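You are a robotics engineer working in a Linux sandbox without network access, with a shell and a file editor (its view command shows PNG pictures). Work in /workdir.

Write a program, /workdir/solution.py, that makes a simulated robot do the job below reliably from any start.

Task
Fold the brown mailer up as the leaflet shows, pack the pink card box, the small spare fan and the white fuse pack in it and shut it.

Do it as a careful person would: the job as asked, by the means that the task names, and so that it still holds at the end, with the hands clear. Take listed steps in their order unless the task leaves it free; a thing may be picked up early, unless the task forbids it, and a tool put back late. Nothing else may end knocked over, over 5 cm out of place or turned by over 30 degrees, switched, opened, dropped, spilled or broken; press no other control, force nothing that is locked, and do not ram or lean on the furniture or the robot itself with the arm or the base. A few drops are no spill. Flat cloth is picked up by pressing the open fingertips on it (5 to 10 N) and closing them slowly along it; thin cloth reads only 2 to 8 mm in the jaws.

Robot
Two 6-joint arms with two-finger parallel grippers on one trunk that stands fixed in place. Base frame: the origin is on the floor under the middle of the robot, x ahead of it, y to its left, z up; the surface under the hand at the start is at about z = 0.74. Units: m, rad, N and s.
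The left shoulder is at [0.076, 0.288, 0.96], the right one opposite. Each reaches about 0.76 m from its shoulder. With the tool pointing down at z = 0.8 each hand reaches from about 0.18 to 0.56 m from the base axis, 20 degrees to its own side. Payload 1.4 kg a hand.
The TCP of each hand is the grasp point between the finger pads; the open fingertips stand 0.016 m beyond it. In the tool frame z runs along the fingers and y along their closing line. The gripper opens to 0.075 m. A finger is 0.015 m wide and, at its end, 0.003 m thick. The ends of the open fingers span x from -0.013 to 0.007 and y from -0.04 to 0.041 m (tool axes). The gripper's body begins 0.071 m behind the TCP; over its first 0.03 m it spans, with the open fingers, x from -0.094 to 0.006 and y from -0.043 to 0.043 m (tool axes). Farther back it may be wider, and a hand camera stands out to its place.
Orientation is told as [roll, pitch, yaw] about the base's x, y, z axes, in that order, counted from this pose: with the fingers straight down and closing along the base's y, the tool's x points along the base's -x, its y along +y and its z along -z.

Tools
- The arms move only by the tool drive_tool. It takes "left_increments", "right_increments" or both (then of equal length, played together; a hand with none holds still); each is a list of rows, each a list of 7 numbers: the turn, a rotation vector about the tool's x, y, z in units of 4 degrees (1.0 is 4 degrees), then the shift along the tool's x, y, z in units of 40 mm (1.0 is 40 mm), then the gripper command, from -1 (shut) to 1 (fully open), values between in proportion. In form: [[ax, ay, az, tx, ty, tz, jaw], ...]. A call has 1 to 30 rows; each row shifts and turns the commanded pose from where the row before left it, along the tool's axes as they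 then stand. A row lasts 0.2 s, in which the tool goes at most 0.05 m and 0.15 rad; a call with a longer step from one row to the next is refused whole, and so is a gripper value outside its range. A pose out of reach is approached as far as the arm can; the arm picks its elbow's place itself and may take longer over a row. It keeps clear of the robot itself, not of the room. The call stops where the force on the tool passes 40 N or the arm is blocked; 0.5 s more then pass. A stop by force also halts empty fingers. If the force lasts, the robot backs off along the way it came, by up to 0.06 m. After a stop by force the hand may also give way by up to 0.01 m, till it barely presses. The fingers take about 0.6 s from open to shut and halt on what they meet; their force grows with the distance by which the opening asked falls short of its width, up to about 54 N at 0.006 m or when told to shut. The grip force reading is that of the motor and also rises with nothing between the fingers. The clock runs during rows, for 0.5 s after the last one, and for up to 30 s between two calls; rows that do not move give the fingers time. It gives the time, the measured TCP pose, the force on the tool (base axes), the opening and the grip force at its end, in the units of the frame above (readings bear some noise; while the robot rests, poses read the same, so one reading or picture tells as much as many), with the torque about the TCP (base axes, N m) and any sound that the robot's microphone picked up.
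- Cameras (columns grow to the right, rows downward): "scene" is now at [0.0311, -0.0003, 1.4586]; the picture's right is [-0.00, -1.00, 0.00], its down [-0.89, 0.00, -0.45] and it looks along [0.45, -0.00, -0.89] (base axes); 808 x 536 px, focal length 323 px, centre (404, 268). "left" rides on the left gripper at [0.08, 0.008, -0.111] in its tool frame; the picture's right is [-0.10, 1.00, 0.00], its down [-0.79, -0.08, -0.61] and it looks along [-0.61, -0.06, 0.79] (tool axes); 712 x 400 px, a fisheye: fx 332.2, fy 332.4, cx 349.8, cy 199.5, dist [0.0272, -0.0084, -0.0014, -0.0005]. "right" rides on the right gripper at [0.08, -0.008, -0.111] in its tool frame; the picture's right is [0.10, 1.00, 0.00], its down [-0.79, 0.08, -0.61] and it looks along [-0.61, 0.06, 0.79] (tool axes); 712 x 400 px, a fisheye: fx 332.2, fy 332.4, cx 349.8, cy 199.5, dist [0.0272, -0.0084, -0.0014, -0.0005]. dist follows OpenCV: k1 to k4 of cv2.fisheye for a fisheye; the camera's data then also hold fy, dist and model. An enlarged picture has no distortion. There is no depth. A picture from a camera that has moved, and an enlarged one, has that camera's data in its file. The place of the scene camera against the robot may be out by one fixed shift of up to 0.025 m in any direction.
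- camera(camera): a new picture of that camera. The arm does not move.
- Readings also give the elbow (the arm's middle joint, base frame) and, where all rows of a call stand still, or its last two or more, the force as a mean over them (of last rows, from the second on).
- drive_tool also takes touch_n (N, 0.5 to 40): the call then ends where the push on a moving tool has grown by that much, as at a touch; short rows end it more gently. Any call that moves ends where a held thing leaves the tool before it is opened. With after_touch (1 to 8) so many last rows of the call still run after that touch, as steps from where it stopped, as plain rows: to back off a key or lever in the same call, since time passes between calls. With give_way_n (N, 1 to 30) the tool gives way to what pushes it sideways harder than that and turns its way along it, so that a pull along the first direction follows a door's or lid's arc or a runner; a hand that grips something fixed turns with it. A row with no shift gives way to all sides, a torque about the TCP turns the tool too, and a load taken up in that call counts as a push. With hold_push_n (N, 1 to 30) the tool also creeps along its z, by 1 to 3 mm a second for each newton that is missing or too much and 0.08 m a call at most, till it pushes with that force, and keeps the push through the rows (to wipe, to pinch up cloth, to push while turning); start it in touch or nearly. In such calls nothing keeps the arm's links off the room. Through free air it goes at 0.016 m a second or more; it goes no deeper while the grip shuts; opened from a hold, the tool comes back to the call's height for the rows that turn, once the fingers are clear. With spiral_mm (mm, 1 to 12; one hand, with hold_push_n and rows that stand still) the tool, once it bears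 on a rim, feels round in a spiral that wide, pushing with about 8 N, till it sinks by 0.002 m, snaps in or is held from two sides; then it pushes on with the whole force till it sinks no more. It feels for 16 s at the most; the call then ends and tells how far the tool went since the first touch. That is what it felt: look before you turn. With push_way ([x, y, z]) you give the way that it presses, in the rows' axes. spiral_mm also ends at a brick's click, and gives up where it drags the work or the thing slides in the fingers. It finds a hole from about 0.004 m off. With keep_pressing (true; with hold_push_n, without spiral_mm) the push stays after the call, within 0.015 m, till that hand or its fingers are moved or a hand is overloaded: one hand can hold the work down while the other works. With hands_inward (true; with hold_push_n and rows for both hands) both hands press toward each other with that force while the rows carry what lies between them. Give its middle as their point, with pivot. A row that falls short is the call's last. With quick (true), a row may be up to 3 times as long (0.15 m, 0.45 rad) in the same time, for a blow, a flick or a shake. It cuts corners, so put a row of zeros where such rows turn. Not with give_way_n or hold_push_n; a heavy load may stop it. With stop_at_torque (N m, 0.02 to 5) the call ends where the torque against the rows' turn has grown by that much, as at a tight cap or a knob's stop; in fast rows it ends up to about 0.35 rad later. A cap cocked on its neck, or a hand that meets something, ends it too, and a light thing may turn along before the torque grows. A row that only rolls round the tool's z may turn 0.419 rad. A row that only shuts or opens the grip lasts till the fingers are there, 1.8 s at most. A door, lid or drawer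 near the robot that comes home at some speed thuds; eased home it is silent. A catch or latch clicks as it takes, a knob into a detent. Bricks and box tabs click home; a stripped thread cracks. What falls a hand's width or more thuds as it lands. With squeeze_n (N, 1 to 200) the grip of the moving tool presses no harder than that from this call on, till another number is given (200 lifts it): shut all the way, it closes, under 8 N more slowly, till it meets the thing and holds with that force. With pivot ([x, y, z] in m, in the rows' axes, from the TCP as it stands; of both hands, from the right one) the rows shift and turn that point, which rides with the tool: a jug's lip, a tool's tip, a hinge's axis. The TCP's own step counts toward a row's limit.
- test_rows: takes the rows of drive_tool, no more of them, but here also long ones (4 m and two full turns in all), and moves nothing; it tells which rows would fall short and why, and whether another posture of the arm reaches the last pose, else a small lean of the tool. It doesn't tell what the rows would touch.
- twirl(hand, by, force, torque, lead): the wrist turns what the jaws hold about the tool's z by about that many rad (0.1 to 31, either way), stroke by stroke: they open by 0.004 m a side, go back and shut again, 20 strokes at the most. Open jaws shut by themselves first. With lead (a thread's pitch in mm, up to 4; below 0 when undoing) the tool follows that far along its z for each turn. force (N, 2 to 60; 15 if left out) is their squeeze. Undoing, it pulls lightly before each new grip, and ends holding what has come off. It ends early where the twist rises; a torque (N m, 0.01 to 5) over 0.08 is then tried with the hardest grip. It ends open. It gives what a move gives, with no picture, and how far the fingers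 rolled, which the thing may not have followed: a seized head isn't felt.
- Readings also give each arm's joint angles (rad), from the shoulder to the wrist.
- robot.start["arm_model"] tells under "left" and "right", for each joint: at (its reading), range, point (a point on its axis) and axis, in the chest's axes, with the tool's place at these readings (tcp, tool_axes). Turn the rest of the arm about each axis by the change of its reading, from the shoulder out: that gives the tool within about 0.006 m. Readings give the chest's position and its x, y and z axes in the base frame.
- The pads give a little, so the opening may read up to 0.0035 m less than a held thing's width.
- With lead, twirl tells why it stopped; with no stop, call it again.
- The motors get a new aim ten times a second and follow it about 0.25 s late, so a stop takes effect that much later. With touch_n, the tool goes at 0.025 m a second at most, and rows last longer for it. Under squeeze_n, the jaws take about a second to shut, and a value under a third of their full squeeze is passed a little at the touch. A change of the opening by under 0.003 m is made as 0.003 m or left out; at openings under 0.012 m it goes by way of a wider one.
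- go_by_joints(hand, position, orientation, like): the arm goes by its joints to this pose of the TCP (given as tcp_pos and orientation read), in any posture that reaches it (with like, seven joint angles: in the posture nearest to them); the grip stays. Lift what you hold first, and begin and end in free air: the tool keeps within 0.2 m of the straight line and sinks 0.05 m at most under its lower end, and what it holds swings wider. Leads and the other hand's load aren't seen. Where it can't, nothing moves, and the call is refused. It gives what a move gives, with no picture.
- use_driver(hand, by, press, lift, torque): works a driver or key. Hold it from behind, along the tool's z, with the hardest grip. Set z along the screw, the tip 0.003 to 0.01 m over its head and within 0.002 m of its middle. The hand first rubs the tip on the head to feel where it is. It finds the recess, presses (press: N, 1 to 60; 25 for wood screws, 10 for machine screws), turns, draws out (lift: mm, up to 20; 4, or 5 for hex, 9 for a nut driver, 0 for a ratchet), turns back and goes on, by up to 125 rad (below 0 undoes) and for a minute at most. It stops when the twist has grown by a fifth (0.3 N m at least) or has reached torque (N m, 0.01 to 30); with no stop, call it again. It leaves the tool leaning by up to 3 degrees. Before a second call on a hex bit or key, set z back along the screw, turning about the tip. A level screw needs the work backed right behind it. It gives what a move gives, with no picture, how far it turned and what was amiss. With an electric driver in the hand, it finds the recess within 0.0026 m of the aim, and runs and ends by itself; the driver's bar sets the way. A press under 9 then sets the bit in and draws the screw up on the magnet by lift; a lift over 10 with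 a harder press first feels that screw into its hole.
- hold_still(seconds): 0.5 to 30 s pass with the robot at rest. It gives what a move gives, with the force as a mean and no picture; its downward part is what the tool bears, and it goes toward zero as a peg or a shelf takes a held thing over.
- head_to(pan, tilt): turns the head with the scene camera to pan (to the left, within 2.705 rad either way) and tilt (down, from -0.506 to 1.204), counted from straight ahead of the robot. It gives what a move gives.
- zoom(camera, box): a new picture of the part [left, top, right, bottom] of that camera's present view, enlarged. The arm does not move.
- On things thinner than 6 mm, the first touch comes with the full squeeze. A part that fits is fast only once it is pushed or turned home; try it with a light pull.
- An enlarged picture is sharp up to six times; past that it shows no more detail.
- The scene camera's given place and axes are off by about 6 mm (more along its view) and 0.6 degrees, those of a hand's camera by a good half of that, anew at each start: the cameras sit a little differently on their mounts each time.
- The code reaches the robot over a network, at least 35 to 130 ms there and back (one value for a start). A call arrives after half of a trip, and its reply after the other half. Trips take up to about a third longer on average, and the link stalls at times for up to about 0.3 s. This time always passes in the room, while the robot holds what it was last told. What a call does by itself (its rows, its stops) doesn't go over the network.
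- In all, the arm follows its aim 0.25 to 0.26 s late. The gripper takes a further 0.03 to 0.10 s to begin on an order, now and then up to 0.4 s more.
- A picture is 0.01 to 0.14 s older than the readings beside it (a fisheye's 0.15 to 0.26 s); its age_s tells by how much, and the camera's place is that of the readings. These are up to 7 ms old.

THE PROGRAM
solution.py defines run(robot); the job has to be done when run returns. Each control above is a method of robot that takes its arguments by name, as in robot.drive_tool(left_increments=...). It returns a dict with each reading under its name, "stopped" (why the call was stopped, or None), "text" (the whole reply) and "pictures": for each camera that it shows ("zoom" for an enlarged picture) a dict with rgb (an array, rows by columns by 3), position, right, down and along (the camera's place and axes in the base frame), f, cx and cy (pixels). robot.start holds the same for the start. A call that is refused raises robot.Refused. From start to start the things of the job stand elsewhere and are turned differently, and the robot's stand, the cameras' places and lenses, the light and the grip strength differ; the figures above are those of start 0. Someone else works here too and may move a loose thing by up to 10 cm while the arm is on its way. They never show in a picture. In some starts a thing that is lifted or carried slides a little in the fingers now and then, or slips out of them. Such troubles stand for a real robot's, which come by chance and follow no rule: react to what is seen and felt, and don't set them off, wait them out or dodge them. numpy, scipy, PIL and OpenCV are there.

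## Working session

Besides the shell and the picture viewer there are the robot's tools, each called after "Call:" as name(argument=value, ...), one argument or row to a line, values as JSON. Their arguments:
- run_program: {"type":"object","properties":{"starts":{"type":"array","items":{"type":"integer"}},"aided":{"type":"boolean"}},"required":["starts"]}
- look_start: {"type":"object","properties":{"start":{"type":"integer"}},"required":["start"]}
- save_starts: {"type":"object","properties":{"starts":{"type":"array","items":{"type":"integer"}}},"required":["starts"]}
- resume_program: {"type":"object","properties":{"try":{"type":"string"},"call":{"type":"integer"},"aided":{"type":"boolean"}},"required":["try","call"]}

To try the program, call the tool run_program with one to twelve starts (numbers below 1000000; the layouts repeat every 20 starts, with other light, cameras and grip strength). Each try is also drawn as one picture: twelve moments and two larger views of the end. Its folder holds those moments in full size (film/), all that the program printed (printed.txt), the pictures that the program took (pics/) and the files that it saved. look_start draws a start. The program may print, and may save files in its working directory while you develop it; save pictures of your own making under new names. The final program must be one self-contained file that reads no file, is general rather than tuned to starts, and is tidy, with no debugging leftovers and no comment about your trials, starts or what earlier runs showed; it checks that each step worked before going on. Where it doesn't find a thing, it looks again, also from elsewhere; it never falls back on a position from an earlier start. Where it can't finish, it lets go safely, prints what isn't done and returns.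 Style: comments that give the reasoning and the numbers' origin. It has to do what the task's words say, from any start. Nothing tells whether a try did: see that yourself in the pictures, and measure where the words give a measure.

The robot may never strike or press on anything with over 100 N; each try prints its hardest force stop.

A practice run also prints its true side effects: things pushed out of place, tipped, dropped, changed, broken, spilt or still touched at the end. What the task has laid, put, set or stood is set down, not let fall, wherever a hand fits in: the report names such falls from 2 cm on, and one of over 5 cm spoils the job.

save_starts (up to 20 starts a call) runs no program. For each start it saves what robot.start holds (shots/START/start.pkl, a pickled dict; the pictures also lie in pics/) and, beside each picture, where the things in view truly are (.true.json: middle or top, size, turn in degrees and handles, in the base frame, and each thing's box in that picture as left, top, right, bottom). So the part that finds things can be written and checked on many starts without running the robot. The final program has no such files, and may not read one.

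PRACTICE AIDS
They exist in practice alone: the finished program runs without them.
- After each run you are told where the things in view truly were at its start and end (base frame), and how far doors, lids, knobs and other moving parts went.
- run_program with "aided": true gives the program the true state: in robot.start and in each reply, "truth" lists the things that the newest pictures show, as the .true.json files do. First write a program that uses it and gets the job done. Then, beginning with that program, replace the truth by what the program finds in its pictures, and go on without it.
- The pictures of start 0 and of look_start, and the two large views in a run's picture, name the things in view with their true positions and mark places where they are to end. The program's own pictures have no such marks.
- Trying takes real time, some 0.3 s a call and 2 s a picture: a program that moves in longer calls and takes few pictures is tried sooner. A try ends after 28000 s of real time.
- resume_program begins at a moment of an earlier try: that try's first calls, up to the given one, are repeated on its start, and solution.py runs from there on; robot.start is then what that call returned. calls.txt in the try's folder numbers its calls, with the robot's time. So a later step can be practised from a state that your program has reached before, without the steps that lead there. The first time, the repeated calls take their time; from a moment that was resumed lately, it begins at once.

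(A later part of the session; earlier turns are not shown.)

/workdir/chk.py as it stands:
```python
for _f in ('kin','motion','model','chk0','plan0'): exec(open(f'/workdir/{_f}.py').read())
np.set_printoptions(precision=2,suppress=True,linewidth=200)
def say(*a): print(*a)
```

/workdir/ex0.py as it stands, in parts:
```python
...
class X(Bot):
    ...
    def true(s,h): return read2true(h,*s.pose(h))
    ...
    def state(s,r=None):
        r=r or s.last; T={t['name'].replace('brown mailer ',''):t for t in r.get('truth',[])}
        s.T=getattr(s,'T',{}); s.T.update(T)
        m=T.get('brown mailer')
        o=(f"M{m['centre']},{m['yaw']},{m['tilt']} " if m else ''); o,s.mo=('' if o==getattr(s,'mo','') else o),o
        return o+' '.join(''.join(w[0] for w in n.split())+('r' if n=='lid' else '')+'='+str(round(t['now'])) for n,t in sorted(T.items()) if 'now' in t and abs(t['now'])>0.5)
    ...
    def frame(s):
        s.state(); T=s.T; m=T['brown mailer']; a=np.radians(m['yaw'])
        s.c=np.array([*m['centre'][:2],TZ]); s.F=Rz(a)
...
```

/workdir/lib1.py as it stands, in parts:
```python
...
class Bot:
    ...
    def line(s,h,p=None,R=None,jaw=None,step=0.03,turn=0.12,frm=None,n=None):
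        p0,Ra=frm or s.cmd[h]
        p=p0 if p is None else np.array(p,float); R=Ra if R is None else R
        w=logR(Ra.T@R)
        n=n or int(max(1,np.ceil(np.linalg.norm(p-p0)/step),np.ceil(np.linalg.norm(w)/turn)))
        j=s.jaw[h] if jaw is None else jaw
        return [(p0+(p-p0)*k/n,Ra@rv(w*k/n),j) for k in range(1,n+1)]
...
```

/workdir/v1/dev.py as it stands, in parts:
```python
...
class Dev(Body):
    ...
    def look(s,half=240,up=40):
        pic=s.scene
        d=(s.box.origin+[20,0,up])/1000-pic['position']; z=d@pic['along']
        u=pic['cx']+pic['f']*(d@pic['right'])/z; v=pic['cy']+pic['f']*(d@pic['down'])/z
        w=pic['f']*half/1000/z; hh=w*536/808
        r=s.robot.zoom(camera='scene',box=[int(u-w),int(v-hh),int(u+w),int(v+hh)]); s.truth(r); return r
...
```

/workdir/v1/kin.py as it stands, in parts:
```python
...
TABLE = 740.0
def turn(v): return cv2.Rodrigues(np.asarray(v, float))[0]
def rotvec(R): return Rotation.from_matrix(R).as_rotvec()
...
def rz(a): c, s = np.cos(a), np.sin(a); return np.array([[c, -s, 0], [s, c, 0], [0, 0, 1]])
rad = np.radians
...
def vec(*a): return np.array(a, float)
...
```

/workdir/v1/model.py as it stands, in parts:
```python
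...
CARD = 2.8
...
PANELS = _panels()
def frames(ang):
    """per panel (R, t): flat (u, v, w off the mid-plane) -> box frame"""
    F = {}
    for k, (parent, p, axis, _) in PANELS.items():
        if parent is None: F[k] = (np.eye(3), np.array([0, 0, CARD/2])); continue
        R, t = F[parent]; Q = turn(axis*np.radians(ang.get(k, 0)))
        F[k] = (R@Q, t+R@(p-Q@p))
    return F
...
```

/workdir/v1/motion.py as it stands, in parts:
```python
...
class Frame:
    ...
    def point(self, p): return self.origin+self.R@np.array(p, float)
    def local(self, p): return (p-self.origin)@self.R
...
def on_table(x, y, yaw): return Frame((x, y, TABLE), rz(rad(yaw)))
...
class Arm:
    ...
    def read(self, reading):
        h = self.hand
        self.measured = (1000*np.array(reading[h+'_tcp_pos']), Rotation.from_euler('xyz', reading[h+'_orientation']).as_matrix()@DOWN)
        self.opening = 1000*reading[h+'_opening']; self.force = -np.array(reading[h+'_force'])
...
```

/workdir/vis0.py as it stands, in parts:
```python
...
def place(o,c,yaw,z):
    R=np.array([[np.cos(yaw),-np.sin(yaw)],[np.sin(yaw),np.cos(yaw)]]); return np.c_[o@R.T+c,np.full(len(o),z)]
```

```bash
cd /workdir && cat > see.py <<'E'
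# ---------------------------------------------------------------- seeing
class View:
    """A picture with its camera. 'warm' = (R-B)/(R+B) hardly changes with light or shade: it is
    about -0.32 on the blue table, +0.21 on the card and near 0 on everything grey, white or black."""
    def __init__(self, picture, fix=None):
        self.camera = Frame(1000*np.array(picture['position']), np.c_[picture['right'], picture['down'], picture['along']])
        if fix is not None: self.camera = nudged(self.camera, fix)
        self.dist = picture.get('dist')
        self.focal = vec(picture['f'], picture.get('fy', picture['f']))
        self.centre = vec(picture['cx'], picture['cy'])-0.5*(self.dist is None)
        self.rgb = cv2.GaussianBlur(picture['rgb'].astype('f4'), (0, 0), 0.8)
        R, G, B = cv2.split(self.rgb)
        self.warm, self.green, self.bright = (R-B)/(R+B+10), (2*G-R-B)/(R+2*G+B+20), (R+G+B)/3
        self.blue = self.warm < -0.17
        self.card = (self.warm > 0.11) & (self.green > -0.04) & (self.bright > 15)
    def project(self, points, camera=None):
        p = (camera or self.camera).local(points)
        if self.dist is None: return self.centre+self.focal*p[..., :2]/np.maximum(p[..., 2:], 1)
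        r = np.hypot(p[..., 0], p[..., 1])+1e-9; t = np.arctan2(r, p[..., 2])
        return self.centre+self.focal*p[..., :2]*(t*np.polyval([*self.dist[::-1], 1], np.minimum(t, 1.3)**2)/r)[..., None]
    def sample(self, image, uv):
        uv = uv.astype('f4'); return cv2.remap(image.astype('f4'), uv[..., 0], uv[..., 1], cv2.INTER_LINEAR)
    def from_above(self, image, height=0):
        """The image laid onto a level plane over the table, on the grid MAP."""
        return self.sample(image, self.project(MAP+[0, 0, height]))
def nudged(frame, by): return Frame(frame.origin+by[:3], turn(by[3:])@frame.R)
def nudge_between(a, b): return np.r_[b.origin-a.origin, rotvec(b.R@a.R.T)]
CELL = 3.0
MAP = np.stack(np.meshgrid(np.arange(-60, 1000, CELL), np.arange(-750, 750, CELL), [TABLE], indexing='ij'), -1)[:, :, 0]

class Plate:
    """A convex polygon with a thickness: a panel of the mailer, or one of the things to pack."""
    def __init__(self, polygon, thickness, spacing=4.0):
        xy = cv2.convexHull(np.array(polygon, 'f4'))[:, 0].astype(float); n = len(xy); h = thickness/2
        self.corners = np.vstack([np.c_[xy, np.full(n, w)] for w in (-h, h)])
        d = np.roll(xy, -1, 0)-xy; out = np.c_[d[:, 1], -d[:, 0], np.zeros(n)]/np.linalg.norm(d, axis=1)[:, None]
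        self.normals = np.vstack([out, [(0, 0, 1), (0, 0, -1)]]); self.offsets = np.r_[(out[:, :2]*xy).sum(1), h, h]
        pairs = [(k+i, k+(i+1) % n) for k in (0, n) for i in range(n)]+[(i, n+i) for i in range(n)]
        points, ways = [], []
        for a, b in self.corners[pairs]:
            length = np.linalg.norm(b-a); m = int((length-1)/spacing)
            points += [a+(b-a)*(k+0.5)/m for k in range(m)]; ways += [(b-a)/length]*m
        self.points, self.ways = np.array(points), np.array(ways)
    def hit(self, frame, eye, points):
        """Along each ray from the eye (0) through a point (1): where it enters the plate, or inf."""
        e = frame.local(eye); slope = (frame.local(points)-e)@self.normals.T
        t = (self.offsets-self.normals@e)/np.where(abs(slope) < 1e-9, 1e-9, slope)
        enter, leave = np.where(slope < 0, t, 0).max(1), np.where(slope >= 0, t, np.inf).min(1)
        return np.where(enter < leave, enter, np.inf)
PLATES = {k: Plate(p[3], CARD) for k, p in PANELS.items()}
def mailer_solids(state):
    box = on_table(state['x'], state['y'], state['yaw'])
    return [(PLATES[k], Frame(box.point(t), box.R@R)) for k, (R, t) in frames(state).items()]
def edge_points(solids): return np.vstack([p.points@f.R.T+f.origin for p, f in solids])

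def fit_outline(view, place, x, spread, least=0.08, reaches=(12, 7, 4, 3)):
    """Least squares on the places where a model's outline meets the blue table.
    place(x) gives (solids, camera); x is drawn to its first value within spread. Returns x, its
    information matrix, and the share and number of the outline's points that were found."""
    first = x = np.array(x, float); spread = np.array(spread, float)
    for reach in reaches:
        solids, camera = place(x); P = edge_points(solids); eye = camera.origin
        side = np.cross(np.vstack([p.ways@f.R.T for p, f in solids]), P-eye); side /= np.linalg.norm(side, axis=1)[:, None]
        # A point is on the outline if a ray 2 mm beside it misses every plate.
        free = [np.isinf(np.min([p.hit(f, eye, P+2*k*side) for p, f in solids], 0)) for k in (1, -1)]
        side *= np.where(free[0], 1, -1)[:, None]; uv = view.project(P, camera)
        use = (free[0] != free[1]) & (uv > 4).all(1) & (uv < np.array(view.warm.shape[::-1])-5).all(1)
        use[use] = np.isinf(np.min([p.hit(f, eye, P[use]+0.3*side[use]) for p, f in solids], 0))
        if use.sum() < 8: return first, np.diag(spread**-2.), 0, 0
        uv = uv[use]; along = view.project(P[use]+np.cross(P[use]-eye, side[use])*1e-3, camera)-uv
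        n = along[:, ::-1]*[1, -1]/np.linalg.norm(along, axis=1)[:, None]
        n *= np.sign((n*(view.project(P[use]+side[use], camera)-uv)).sum(1))[:, None]
        s = np.arange(-reach-3, reach+3.1, 0.5); line = view.sample(view.warm, uv[:, None]+n[:, None]*s[:, None])
        inside, outside = line[:, :-10], line[:, 10:]; drop = line[:, 3:-7]-line[:, 7:-3]
        good = (inside > least) & (outside < -0.17) & (inside-outside > 0.14); i = np.arange(len(uv))
        k = 1+np.argmax((drop*good/(1+0.5*(s[5:-5]/reach)**2))[:, 1:-1], 1); good = good[i, k] & (drop[i, k] > 0.05)
        a, b, c = drop[i, k-1], drop[i, k], drop[i, k+1]
        found = s[k+5]+0.5*np.clip(0.5*(a-c)/np.minimum(a-2*b+c, -1e-6), -1, 1)
        def slope(j):
            h = spread[j]*1e-3; solids, camera = place(x+h*(np.arange(len(x)) == j))
            return ((view.project(edge_points(solids)[use], camera)-uv)*n).sum(1)/h
        J = np.stack([slope(j) for j in range(len(x))], 1); step = np.zeros(len(x))
        for scale in np.geomspace(reach, max(reach/4, 1.2), 8):
            # Neighbouring points err together, so each counts as if it were good to a whole scale.
            w = good/(1+((found-J@step)/scale)**2)**2/scale**2
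            H = J.T@(J*w[:, None])+np.diag(spread**-2.)
            step = np.linalg.solve(H, J.T@(w*found)+(first-x)/spread**2)
        x = x+step
    fits = good & (abs(found-J@step) < 1.5)
    return x, H, fits.mean(), fits.sum()

def best_match(score, draw, yaws, near=None, within=np.inf):
    """The pose (x, y, yaw) at which the template draw(yaw) sums highest over a map, and that sum."""
    best = (-np.inf, None); far = 0 if near is None else 1e6*(np.linalg.norm(MAP[..., :2]-near, axis=2) > within)
    for yaw in yaws:
        total = cv2.filter2D(score, -1, draw(yaw), borderType=cv2.BORDER_CONSTANT)-far
        i = np.unravel_index(np.argmax(total), total.shape)
        if total[i] > best[0]: best = (total[i], (*MAP[i][:2], yaw))
    return best[1], best[0]
def stencil(polygons, yaw, radius):
    n = int(radius/CELL); image = np.zeros((2*n+1, 2*n+1), 'u1')
    for p in polygons: cv2.fillPoly(image, [np.round((n+(np.array(p)@rz(rad(yaw))[:2, :2].T)[:, ::-1]/CELL)*16).astype('i4')], 1, shift=4)
    return image.astype('f4')
def find_blank(view, yaws=np.arange(-180, 180, 4), near=None, within=np.inf):
    """Rough pose of the flat blank, and how much of its area shows as card."""
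    def draw(yaw): return stencil([p[3] for p in PANELS.values()], yaw, 290)
    pose, total = best_match(view.from_above(view.card*1.-view.blue, CARD), draw, yaws, near, within)
    return dict(zip(('x', 'y', 'yaw'), pose)), total/draw(0).sum()
def fit_camera(view, blank, spread):
    """Where the camera truly stood, from the outline of the flat blank."""
    solids = mailer_solids(blank)
    x, H, share, count = fit_outline(view, lambda x: (solids, nudged(view.camera, x)), np.zeros(6), np.repeat(spread, 3), reaches=(24, 14, 8, 4, 3))
    return nudged(view.camera, x), H, count
def fit_mailer(view, state, spread):
    keys = list(spread)
    def full(x): return {**state, **dict(zip(keys, x))}
    x, H, share, count = fit_outline(view, lambda x: (mailer_solids(full(x)), view.camera), [state.get(k, 0) for k in keys], list(spread.values()))
    return full(x), dict(zip(keys, np.sqrt(np.diag(np.linalg.inv(H))))), share, count
def find_table(view):
    """x of the table's near edge, and of the foot of the leaflet that stands on it."""
    blue = view.from_above(view.blue) > 0.5; x = MAP[:, 0, 0]; middle = abs(MAP[0, :, 1]) < 450
    blue = cv2.morphologyEx(blue.astype('u1'), cv2.MORPH_OPEN, np.ones((5, 3), 'u1'))[:, middle]
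    starts = x[blue.argmax(0)[blue.any(0)]]-CELL/2
    edge = np.median(starts[starts < np.percentile(starts, 15)+10])
    paper = (abs(view.warm) < 0.1) & (view.bright > 1.5*np.median(view.bright[view.blue]))
    paper = cv2.morphologyEx((view.from_above(paper) > 0.5).astype('u1'), cv2.MORPH_CLOSE, np.ones((5, 5), 'u1'))
    wide = (paper[:, middle].sum(1)*CELL > 150) & (x > edge+250)
    return edge, x[wide.argmax()] if wide.any() else x[-1]
E
cat > vdev.py <<'E'
exec(open('/workdir/chk.py').read()); exec(open('/workdir/see.py').read())
import pickle,json,glob,time
def load(f):
    p={k:np.array(v) if isinstance(v,list) else v for k,v in json.load(open(f[:-4]+'.json')).items()}; p['rgb']=cv2.imread(f)[...,::-1].copy(); return p
def overlay(view,solids,im=None,col=(255,0,0),camera=None):
    im=np.clip(view.rgb,0,255).astype('u1') if im is None else im
    for p,f in solids:
        n=len(p.corners)//2
        for C in (p.corners[:n],p.corners[n:])[:1+(p.offsets[-1]>3)]:
            Q=np.vstack([np.linspace(a,b,5) for a,b in zip(C,np.roll(C,-1,0))])@f.R.T+f.origin
            cv2.polylines(im,[np.round(view.project(Q,camera)*16).astype('i4')],True,col,1,cv2.LINE_AA,4)
    return im
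def montage(ims,n=3,s=0.6,name='pics/a.png'):
    W,H=int(808*s),int(536*s); o=[]
    for a in ims:
        k=min(W/a.shape[1],H/a.shape[0]); a=cv2.resize(a,None,fx=k,fy=k,interpolation=cv2.INTER_AREA); z=np.zeros((H,W,3),'u1'); z[:min(H,a.shape[0]),:min(W,a.shape[1])]=a[:H,:W]; o.append(z)
    while len(o)%n: o.append(o[0]*0)
    cv2.imwrite(name,np.vstack([np.hstack(o[i:i+n]) for i in range(0,len(o),n)])[...,::-1])
E
cat > t_.py <<'E'
from vdev import *
for s in range(20):
    st=pickle.load(open(f'shots/{s}/start.pkl','rb')); T={t['name']:t for f in glob.glob(f'shots/{s}/pics/*.true.json') for t in json.load(open(f))['things']}
    t0=time.time(); v=View(st['pictures']['scene']); m,q=find_blank(v); t1=time.time(); m,sd,share,n=fit_mailer(v,m,dict(x=10,y=10,yaw=5)); cam,H,n2=fit_camera(v,m,(15,0.01)); t2=time.time()
    dz=nudge_between(v.camera,cam); v.camera=cam
    e,l=find_table(v); t=T['brown mailer']; d=vec(m['x'],m['y'])-1000*np.array(t['centre'][:2])
    print(s,np.round([m['x'],m['y'],m['yaw']]),f'{q:.2f} {share:.2f} {n} {n2} err',np.round(d),round(m['yaw']-t['yaw'],1),'dz',round(dz[2]),'edge',round(e-d[0]),'leaflet',round(l-d[0]),f'{t1-t0:.1f} {t2-t1:.1f}')
E
python3 t_.py
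```

```text
0 [334. -23. -94.] 0.96 0.41 166 257 err [11. -7.] 0.3 dz -12 edge 251 leaflet 694 0.8 0.2
1 [ 557. -104.   69.] 0.70 0.33 137 171 err [  5. -16.] -1.5 dz -21 edge 339 leaflet 589 0.8 0.2
2 [ 484. -118. -110.] 0.86 0.58 226 226 err [-12.  -4.] -0.8 dz -2 edge 401 leaflet 651 0.8 0.2
3 [ 372.   70. -146.] 0.80 0.51 244 243 err [-2. 22.] -0.5 dz -5 edge 250 leaflet 674 0.9 0.2
4 [ 508.  -53. -121.] 0.68 0.45 191 277 err [22.  1.] 0.2 dz -17 edge 298 leaflet 578 0.8 0.2
5 [534. -11.  63.] 0.82 0.50 207 240 err [  3. -15.] 0.1 dz -13 edge 298 leaflet 720 0.8 0.2
6 [ 479. -144. -106.] 0.77 0.39 152 209 err [ 12. -19.] 0.6 dz -11 edge 346 leaflet 597 0.8 0.2
7 [474. -16. -84.] 0.97 0.76 298 367 err [3. 1.] 0.0 dz -12 edge 298 leaflet 771 0.8 0.2
8 [402. -45. -80.] 0.75 0.53 222 287 err [18. -8.] 0.7 dz -11 edge 247 leaflet 651 0.8 0.2
9 [ 409. -118.  -78.] 0.93 0.66 295 300 err [-5. -7.] -0.8 dz -5 edge 300 leaflet 680 0.9 0.2
10 [440. -65. -75.] 0.76 0.55 240 244 err [15. -2.] -0.4 dz -3 edge 251 leaflet 570 0.8 0.2
11 [ 401.  -78. -106.] 0.80 0.70 278 285 err [ 4. -2.] -0.1 dz -1 edge 247 leaflet 539 0.8 0.2
12 [ 503. -177.   31.] 0.60 0.39 166 198 err [  8. -21.] -0.1 dz -9 edge 299 leaflet 550 0.8 0.2
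13 [479. 123. -55.] 0.83 0.47 204 232 err [17.  3.] -0.7 dz -12 edge 345 leaflet 793 0.8 0.2
14 [490.  18. -70.] 0.63 0.46 203 232 err [ 17. -18.] 0.6 dz -13 edge 296 leaflet 718 0.8 0.2
15 [493. -24. 105.] 0.71 0.32 142 139 err [-10.  -1.] -0.0 dz -12 edge 350 leaflet 601 0.8 0.2
16 [ 499.    9. -112.] 0.94 0.88 377 377 err [22. -6.] -0.7 dz -2 edge 348 leaflet 785 0.9 0.2
17 [ 469.    1. -179.] 0.86 0.53 263 290 err [2. 1.] 0.6 dz -12 edge 296 leaflet 787 0.8 0.2
18 [448. -98. -79.] 0.61 0.30 134 162 err [  5. -19.] -0.0 dz -15 edge 345 leaflet 595 0.9 0.2
19 [432.  63. -93.] 0.94 0.86 361 366 err [ 7. 18.] 0.5 dz -6 edge 298 leaflet 761 0.8 0.2
```

```bash
cd /workdir && ls -la && cat mk.sh && wc -l *.py
```

```text
total 87160
drwxr-xr-x  8 agent agent     4096 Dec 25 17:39 .
drwxr-xr-x 22 root  root      4096 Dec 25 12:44 ..
-rw-r--r--  1 agent agent 88997185 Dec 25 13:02 cal.pkl
-rw-r--r--  1 agent agent     1175 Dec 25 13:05 calfix.py
-rw-r--r--  1 agent agent      174 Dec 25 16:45 chk.py
-rw-r--r--  1 agent agent     3649 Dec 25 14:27 chk0.py
-rw-r--r--  1 agent agent      461 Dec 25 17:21 d1.py
-rw-r--r--  1 agent agent      574 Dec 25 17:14 d2.py
-rw-r--r--  1 agent agent      443 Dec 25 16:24 d_.py
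-rw-r--r--  1 agent agent     3772 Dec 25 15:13 dev.py
-rw-r--r--  1 agent agent     2127 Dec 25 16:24 e_.py
-rw-r--r--  1 agent agent     4617 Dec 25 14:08 ex0.py
-rw-r--r--  1 agent agent     2901 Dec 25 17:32 exp.py
-rw-r--r--  1 agent agent     2243 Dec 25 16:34 exp_close.py
-rw-r--r--  1 agent agent     1390 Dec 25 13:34 geo.py
-rw-r--r--  1 agent agent     2688 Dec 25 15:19 kin.py
-rw-r--r--  1 agent agent      824 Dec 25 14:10 last.sh
-rw-r--r--  1 agent agent     5098 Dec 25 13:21 lib1.py
-rw-r--r--  1 agent agent      563 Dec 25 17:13 mk.sh
-rw-r--r--  1 agent agent     2271 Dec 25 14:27 model.py
-rw-r--r--  1 agent agent     6062 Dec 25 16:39 motion.py
drwxr-xr-x  2 agent agent     4096 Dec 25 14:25 old
-rw-r--r--  1 agent agent      661 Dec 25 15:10 opt.py
-rw-r--r--  1 agent agent     2942 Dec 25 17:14 pack.py
drwxr-xr-x  2 agent agent     4096 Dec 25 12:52 pics
-rw-r--r--  1 agent agent     1795 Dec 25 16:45 plan0.py
drwxr-xr-x 61 agent agent     4096 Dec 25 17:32 runs
-rw-r--r--  1 agent agent      873 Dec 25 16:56 s1.py
-rw-r--r--  1 agent agent     1257 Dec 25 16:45 s2.py
-rw-r--r--  1 agent agent     2057 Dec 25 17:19 s3.py
-rw-r--r--  1 agent agent     9195 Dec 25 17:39 see.py
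drwxr-xr-x 22 agent agent     4096 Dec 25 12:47 shots
-rw-r--r--  1 agent agent     2180 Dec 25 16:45 sim.py
-rw-r--r--  1 agent agent    50369 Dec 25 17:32 solution.py
drwxr-xr-x  3 agent agent     4096 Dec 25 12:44 start0
-rw-r--r--  1 agent agent    14447 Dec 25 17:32 steps.py
-rw-r--r--  1 agent agent      747 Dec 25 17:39 t_.py
drwxr-xr-x  2 agent agent     4096 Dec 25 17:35 v1
-rw-r--r--  1 agent agent     1153 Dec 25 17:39 vdev.py
-rw-r--r--  1 agent agent     3550 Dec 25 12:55 vis0.py
# sh mk.sh [run-number mark]  -> builds solution.py; with a mark embeds that checkpoint and prints the call to resume from
cat kin.py motion.py model.py chk0.py plan0.py dev.py steps.py pack.py exp.py > solution.py
if [ -n "$2" ]; then d=$(ls -d runs/$1_*); echo "CK='$(base64 -w0 $d/ck_$2.pkl)'" >> solution.py
python3 - $d $2 <<'P'
import sys
d,m=sys.argv[1:]; t=[float(l.split()[2]) for l in open(d+'/log.txt') if l.startswith('MARK '+m+' ')][0]
print(d,min(((abs(float(l.split()[1])-t),l.strip()) for l in open(d+'/calls.txt') if 'hold_still' in l))[1])
P
fi
     9 calfix.py
     3 chk.py
    61 chk0.py
    10 d1.py
     9 d2.py
     9 d_.py
    48 dev.py
    31 e_.py
    75 ex0.py
    39 exp.py
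    34 exp_close.py
    20 geo.py
    45 kin.py
    90 lib1.py
    38 model.py
    93 motion.py
    12 opt.py
    37 pack.py
    25 plan0.py
    14 s1.py
    21 s2.py
    29 s3.py
   128 see.py
    37 sim.py
   576 solution.py
   189 steps.py
     7 t_.py
    18 vdev.py
    62 vis0.py
  1769 total
```

```bash
cd /workdir && cat kin.py motion.py
```

```text
import re
import numpy as np
import cv2
from scipy.spatial.transform import Rotation
SIDE = {'left': 1, 'right': -1}
TABLE = 740.0
def turn(v): return cv2.Rodrigues(np.asarray(v, float))[0]
def rotvec(R): return Rotation.from_matrix(R).as_rotvec()
def rx(a): c, s = np.cos(a), np.sin(a); return np.array([[1, 0, 0], [0, c, -s], [0, s, c]])
def ry(a): c, s = np.cos(a), np.sin(a); return np.array([[c, 0, s], [0, 1, 0], [-s, 0, c]])
def rz(a): c, s = np.cos(a), np.sin(a); return np.array([[c, -s, 0], [s, c, 0], [0, 0, 1]])
rad = np.radians
def sind(a): return np.sin(rad(a))
def cosd(a): return np.cos(rad(a))
def vec(*a): return np.array(a, float)
def axes(z, x=None, y=None):
    z = np.array(z, float); z /= np.linalg.norm(z)
    x = np.cross(y, z) if x is None else np.array(x, float)
    x -= z*(x@z); x /= np.linalg.norm(x)
    return np.c_[x, np.cross(z, x), z]
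DOWN = np.diag([-1.0, 1.0, -1.0])
FLANGE = np.array([[0, 0, 1.], [0, 1, 0], [-1, 0, 0]])
LIMITS = np.array([[-2.5831, 3.0194], [-1.5359, 2.0595], [0.5, 3.0543], [-1.5359, 1.5359], [0.0349, 3.1067], [-2.0595, 2.0595]])
WRIST = vec(44, 0, 166.3)
def chain(hand, q):
    s = SIDE[hand]; B = rz(-s*q[0]); p1 = vec(60, 300*s, 960); p2 = p1+B@[20, 0, 0]
    A2 = B@ry(q[1]); p3 = p2+A2@[0, 0, 264]; A3 = A2@ry(q[2]-np.pi/2); p4 = p3+A3@[245, 0, 60]
    A4 = A3@ry(q[3]); w = p4+A4@[74, 0, 0]; A5 = A4@rz(s*(q[4]-np.pi/2)); R = A5@rx(-s*q[5])@FLANGE
    return w+R@WRIST, R, np.array([p1, p2, p3, p4, w, w]), np.array([[0, 0, -s], B[:, 1], B[:, 1], B[:, 1], s*A4[:, 2], -s*A5[:, 0]])
def forward(hand, q): return chain(hand, q)[:2]
def inverse(hand, p, R):
    s = SIDE[hand]; w = p-R@WRIST-[60, 300*s, 960]; az = np.arctan2(w[1], w[0]); M = rz(-az)@R@FLANGE.T
    phi = np.arctan2(-M[2, 0], M[0, 0]); b = np.arcsin(np.clip(M[1, 0], -1, 1))
    if phi < -np.pi/2: phi += 2*np.pi
    N = (ry(phi)@rz(b)).T@M; c = np.arctan2(N[2, 1], N[1, 1])
    r = np.hypot(w[0], w[1])-20-74*np.cos(phi); z = w[2]+74*np.sin(phi)
    l1, l2 = 264, np.hypot(245, 60); d = (r*r+z*z-l1*l1-l2*l2)/(2*l1*l2); e = np.arccos(np.clip(d, -1, 1))
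    q2 = np.arctan2(r, z)-np.arctan2(l2*np.sin(e), l1+l2*np.cos(e)); q3 = e+np.arctan2(60, 245)
    if d > 1: q3 = -d
    return np.array([-s*az, q2, q3, phi-q2-q3+np.pi/2, np.pi/2+s*b, -s*c])
def margin(q): return min((q-LIMITS[:, 0]).min(), (LIMITS[:, 1]-q).min())
def gravity(hand, q):
    p, R, P, A = chain(hand, q)
    lumps = [((P[1]+P[2])/2, 1.4, 1), ((P[2]+P[3])/2, 1.0, 2), ((P[3]+P[4])/2, 0.45, 3), (P[4]+R@[0, 0, 10], 0.4, 4), (P[4]+R@[8, 0, 85], 0.75, 5)]
    return np.array([sum(-9.81e-3*m*((c[1]-P[j, 1])*A[j, 0]-(c[0]-P[j, 0])*A[j, 1]) for c, m, k in lumps if k >= j) for j in range(6)])
FRICTION_LAG = vec(5, 15, 10, 10, 9, 8)*1e-3
STIFFNESS = vec(80, 80, 80, 10, 10, 10)
SAG_SCALE = vec(1, 6, 5, 1.5, 0.5, 0.1)
class Trouble(Exception): pass
class Frame:
    def __init__(self, origin, R): self.origin, self.R = np.array(origin, float), R
    def point(self, p): return self.origin+self.R@np.array(p, float)
    def local(self, p): return (p-self.origin)@self.R
WORLD = Frame((0, 0, 0), np.eye(3))
def on_table(x, y, yaw): return Frame((x, y, TABLE), rz(rad(yaw)))
def tip_offset(finger, gap): return vec(0, finger*(max(gap, 0)/2+1.5), 16)
class Arm:
    def __init__(self, hand, reading):
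        self.hand = hand; self.errors = np.zeros(18); self.gap = 75.; self.push = np.zeros(3)
        self.read(reading); self.sent = self.measured; self.lag = np.zeros(6); self.rebase()
    def read(self, reading):
        h = self.hand
        self.measured = (1000*np.array(reading[h+'_tcp_pos']), Rotation.from_euler('xyz', reading[h+'_orientation']).as_matrix()@DOWN)
        self.opening = 1000*reading[h+'_opening']; self.force = -np.array(reading[h+'_force'])
    def joint_error(self, q): return self.errors[:6]+self.errors[12:]*gravity(self.hand, q)/SAG_SCALE
    def actual(self):
        q = inverse(self.hand, *self.measured); return forward(self.hand, q+self.joint_error(q))
    def rebase(self):
        self.goal = self.actual(); self.q = inverse(self.hand, *self.goal)
        self.lag = inverse(self.hand, *self.sent)-inverse(self.hand, *self.measured)
    def tip(self, finger=0):
        p, R = self.actual(); return p+R@tip_offset(finger, self.opening)
    def shortfall(self, way, finger=0):
        """force along a direction that would make up for what the tip lags behind its goal there"""
        p, R = self.goal; tip = p+R@tip_offset(finger, self.gap); _, _, P, A = chain(self.hand, inverse(self.hand, p, R))
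        lever = np.cross(A, tip-P)@way; lag = (tip-self.tip(finger))@way
        return lag/(lever**2/STIFFNESS).sum()*1000, lag
    def plan(self, ways, frame=WORLD, step=20):
        """ways: dicts p (tip), R, gap, F, f (finger), step, n, joints"""
        out = []; (p, R0), gap0, F0 = self.goal, self.gap, self.push; f = 0
        for w in ways:
            fr = w.get('frame', frame); f = w.get('f', f); p0 = p+R0@tip_offset(f, gap0)
            p1 = fr.point(w['p']) if 'p' in w else p0+fr.R@w.get('by', np.zeros(3)); R1 = fr.R@w['R'] if 'R' in w else R0
            gap1 = w.get('gap', gap0); F1 = fr.R@np.array(w['F'], float) if 'F' in w else F0; a = rotvec(R0.T@R1)
            if w.get('joints'):
                qa, qb = inverse(self.hand, p, R0), inverse(self.hand, p1-R1@tip_offset(f, gap1), R1)
                n = max(1, int(np.ceil(np.abs(qb-qa).max()/0.08)))
                while True:
                    L = [forward(self.hand, qa+(qb-qa)*k/n) for k in range(n+1)]
                    if all(np.linalg.norm(s[0]-t[0]) < 30 and np.linalg.norm(rotvec(s[1].T@t[1])) < 0.1 for s, t in zip(L, L[1:])): break
                    n += 1+n//5
                out += [(*s, gap1, F1, f) for s in L[1:]]
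            else:
                n = w.get('n') or int(max(1, np.ceil(np.linalg.norm(p1-p0)/w.get('step', step)-1e-6), np.ceil(np.linalg.norm(a)/0.09), np.ceil(np.linalg.norm(F1-F0)/2.5)))
                n = max(n, int(np.ceil(np.linalg.norm(F1-F0)/2.5)))
                for k in np.arange(1, n+1)/n:
                    R = R0@turn(a*k); gap = gap0+(gap1-gap0)*k if f else gap1
                    out.append((p0+(p1-p0)*k-R@tip_offset(f, gap), R, gap, F0+(F1-F0)*k, f))
            p, R0, gap0, F0 = out[-1][:4]
        return out
    def rows(self, path):
        rows = []
        for p, R, gap, F, f in path:
            q = inverse(self.hand, p, R); _, _, P, A = chain(self.hand, q)
            give = np.cross(A, p+R@tip_offset(f, gap)-P)@F/1000/STIFFNESS
            self.lag = np.clip(self.lag+2*(q+give-self.q), -FRICTION_LAG, FRICTION_LAG); self.q = q+give
            (p0, R0), (p1, R1) = self.sent, forward(self.hand, q-self.joint_error(q)+self.lag+give)
            rows.append([*map(float, np.degrees(rotvec(R0.T@R1))/4), *map(float, R0.T@(p1-p0)/40), float(np.clip(gap/37.5-1, -1, 1))])
            self.sent, self.goal, self.gap, self.push = (p1, R1), (p, R), gap, F
        return rows
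class Body:
    def __init__(self, robot):
        self.robot = robot; self.reply = robot.start; self.arms = {h: Arm(h, robot.start) for h in SIDE}; self.sounds = []
    def note(self, reply):
        self.reply = reply
        for a in self.arms.values(): a.read(reply)
        self.sounds += re.findall(r'heard: (.*)', reply['text'])
        odd = [l for l in reply['text'].split('\n') if l.strip() and not l.startswith(('time:', 'left_', 'right_', 'chest ', 'head pan', 'left joints allow', 'right joints allow'))]
        if odd: say('   NOTE', *odd)
    def move(self, frame, ways, step=20, **options):
        paths = {h: self.arms[h].plan(w, frame, step) for h, w in ways.items()}
        n = max(map(len, paths.values()))
        for h, path in paths.items():
            path += [path[-1]]*(n-len(path))
            m = [margin(inverse(h, *e[:2])) for e in path]
            if min(m) < 0.03: raise Trouble(f'out of reach for the {h} arm {np.argmin(m)}/{n} {inverse(h,*path[np.argmin(m)][:2])}')
        DEBUG(self, paths)
        i = 0
        while i < n:
            self.note(self.robot.drive_tool(**{h+'_increments': self.arms[h].rows(p[i:i+30]) for h, p in paths.items()}, **options))
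            why = self.reply['stopped']
            if not why: i += 30; continue
            for h in paths: self.arms[h].sent = self.arms[h].measured
            if 'left the tool' not in why: raise Trouble('stopped: '+why)
            i += int(re.search(r'row (\d+)', why)[1])-1
            at = {h: p[max(i-1, 0)] for h, p in paths.items()}
            self.note(self.robot.drive_tool(**{h+'_increments': self.arms[h].rows([(p, R, gap, F*k, f) for k in np.linspace(0, 1, 7)]) for h, (p, R, gap, F, f) in at.items()}))
    def wait(self, seconds): self.note(self.robot.hold_still(seconds=seconds))
```

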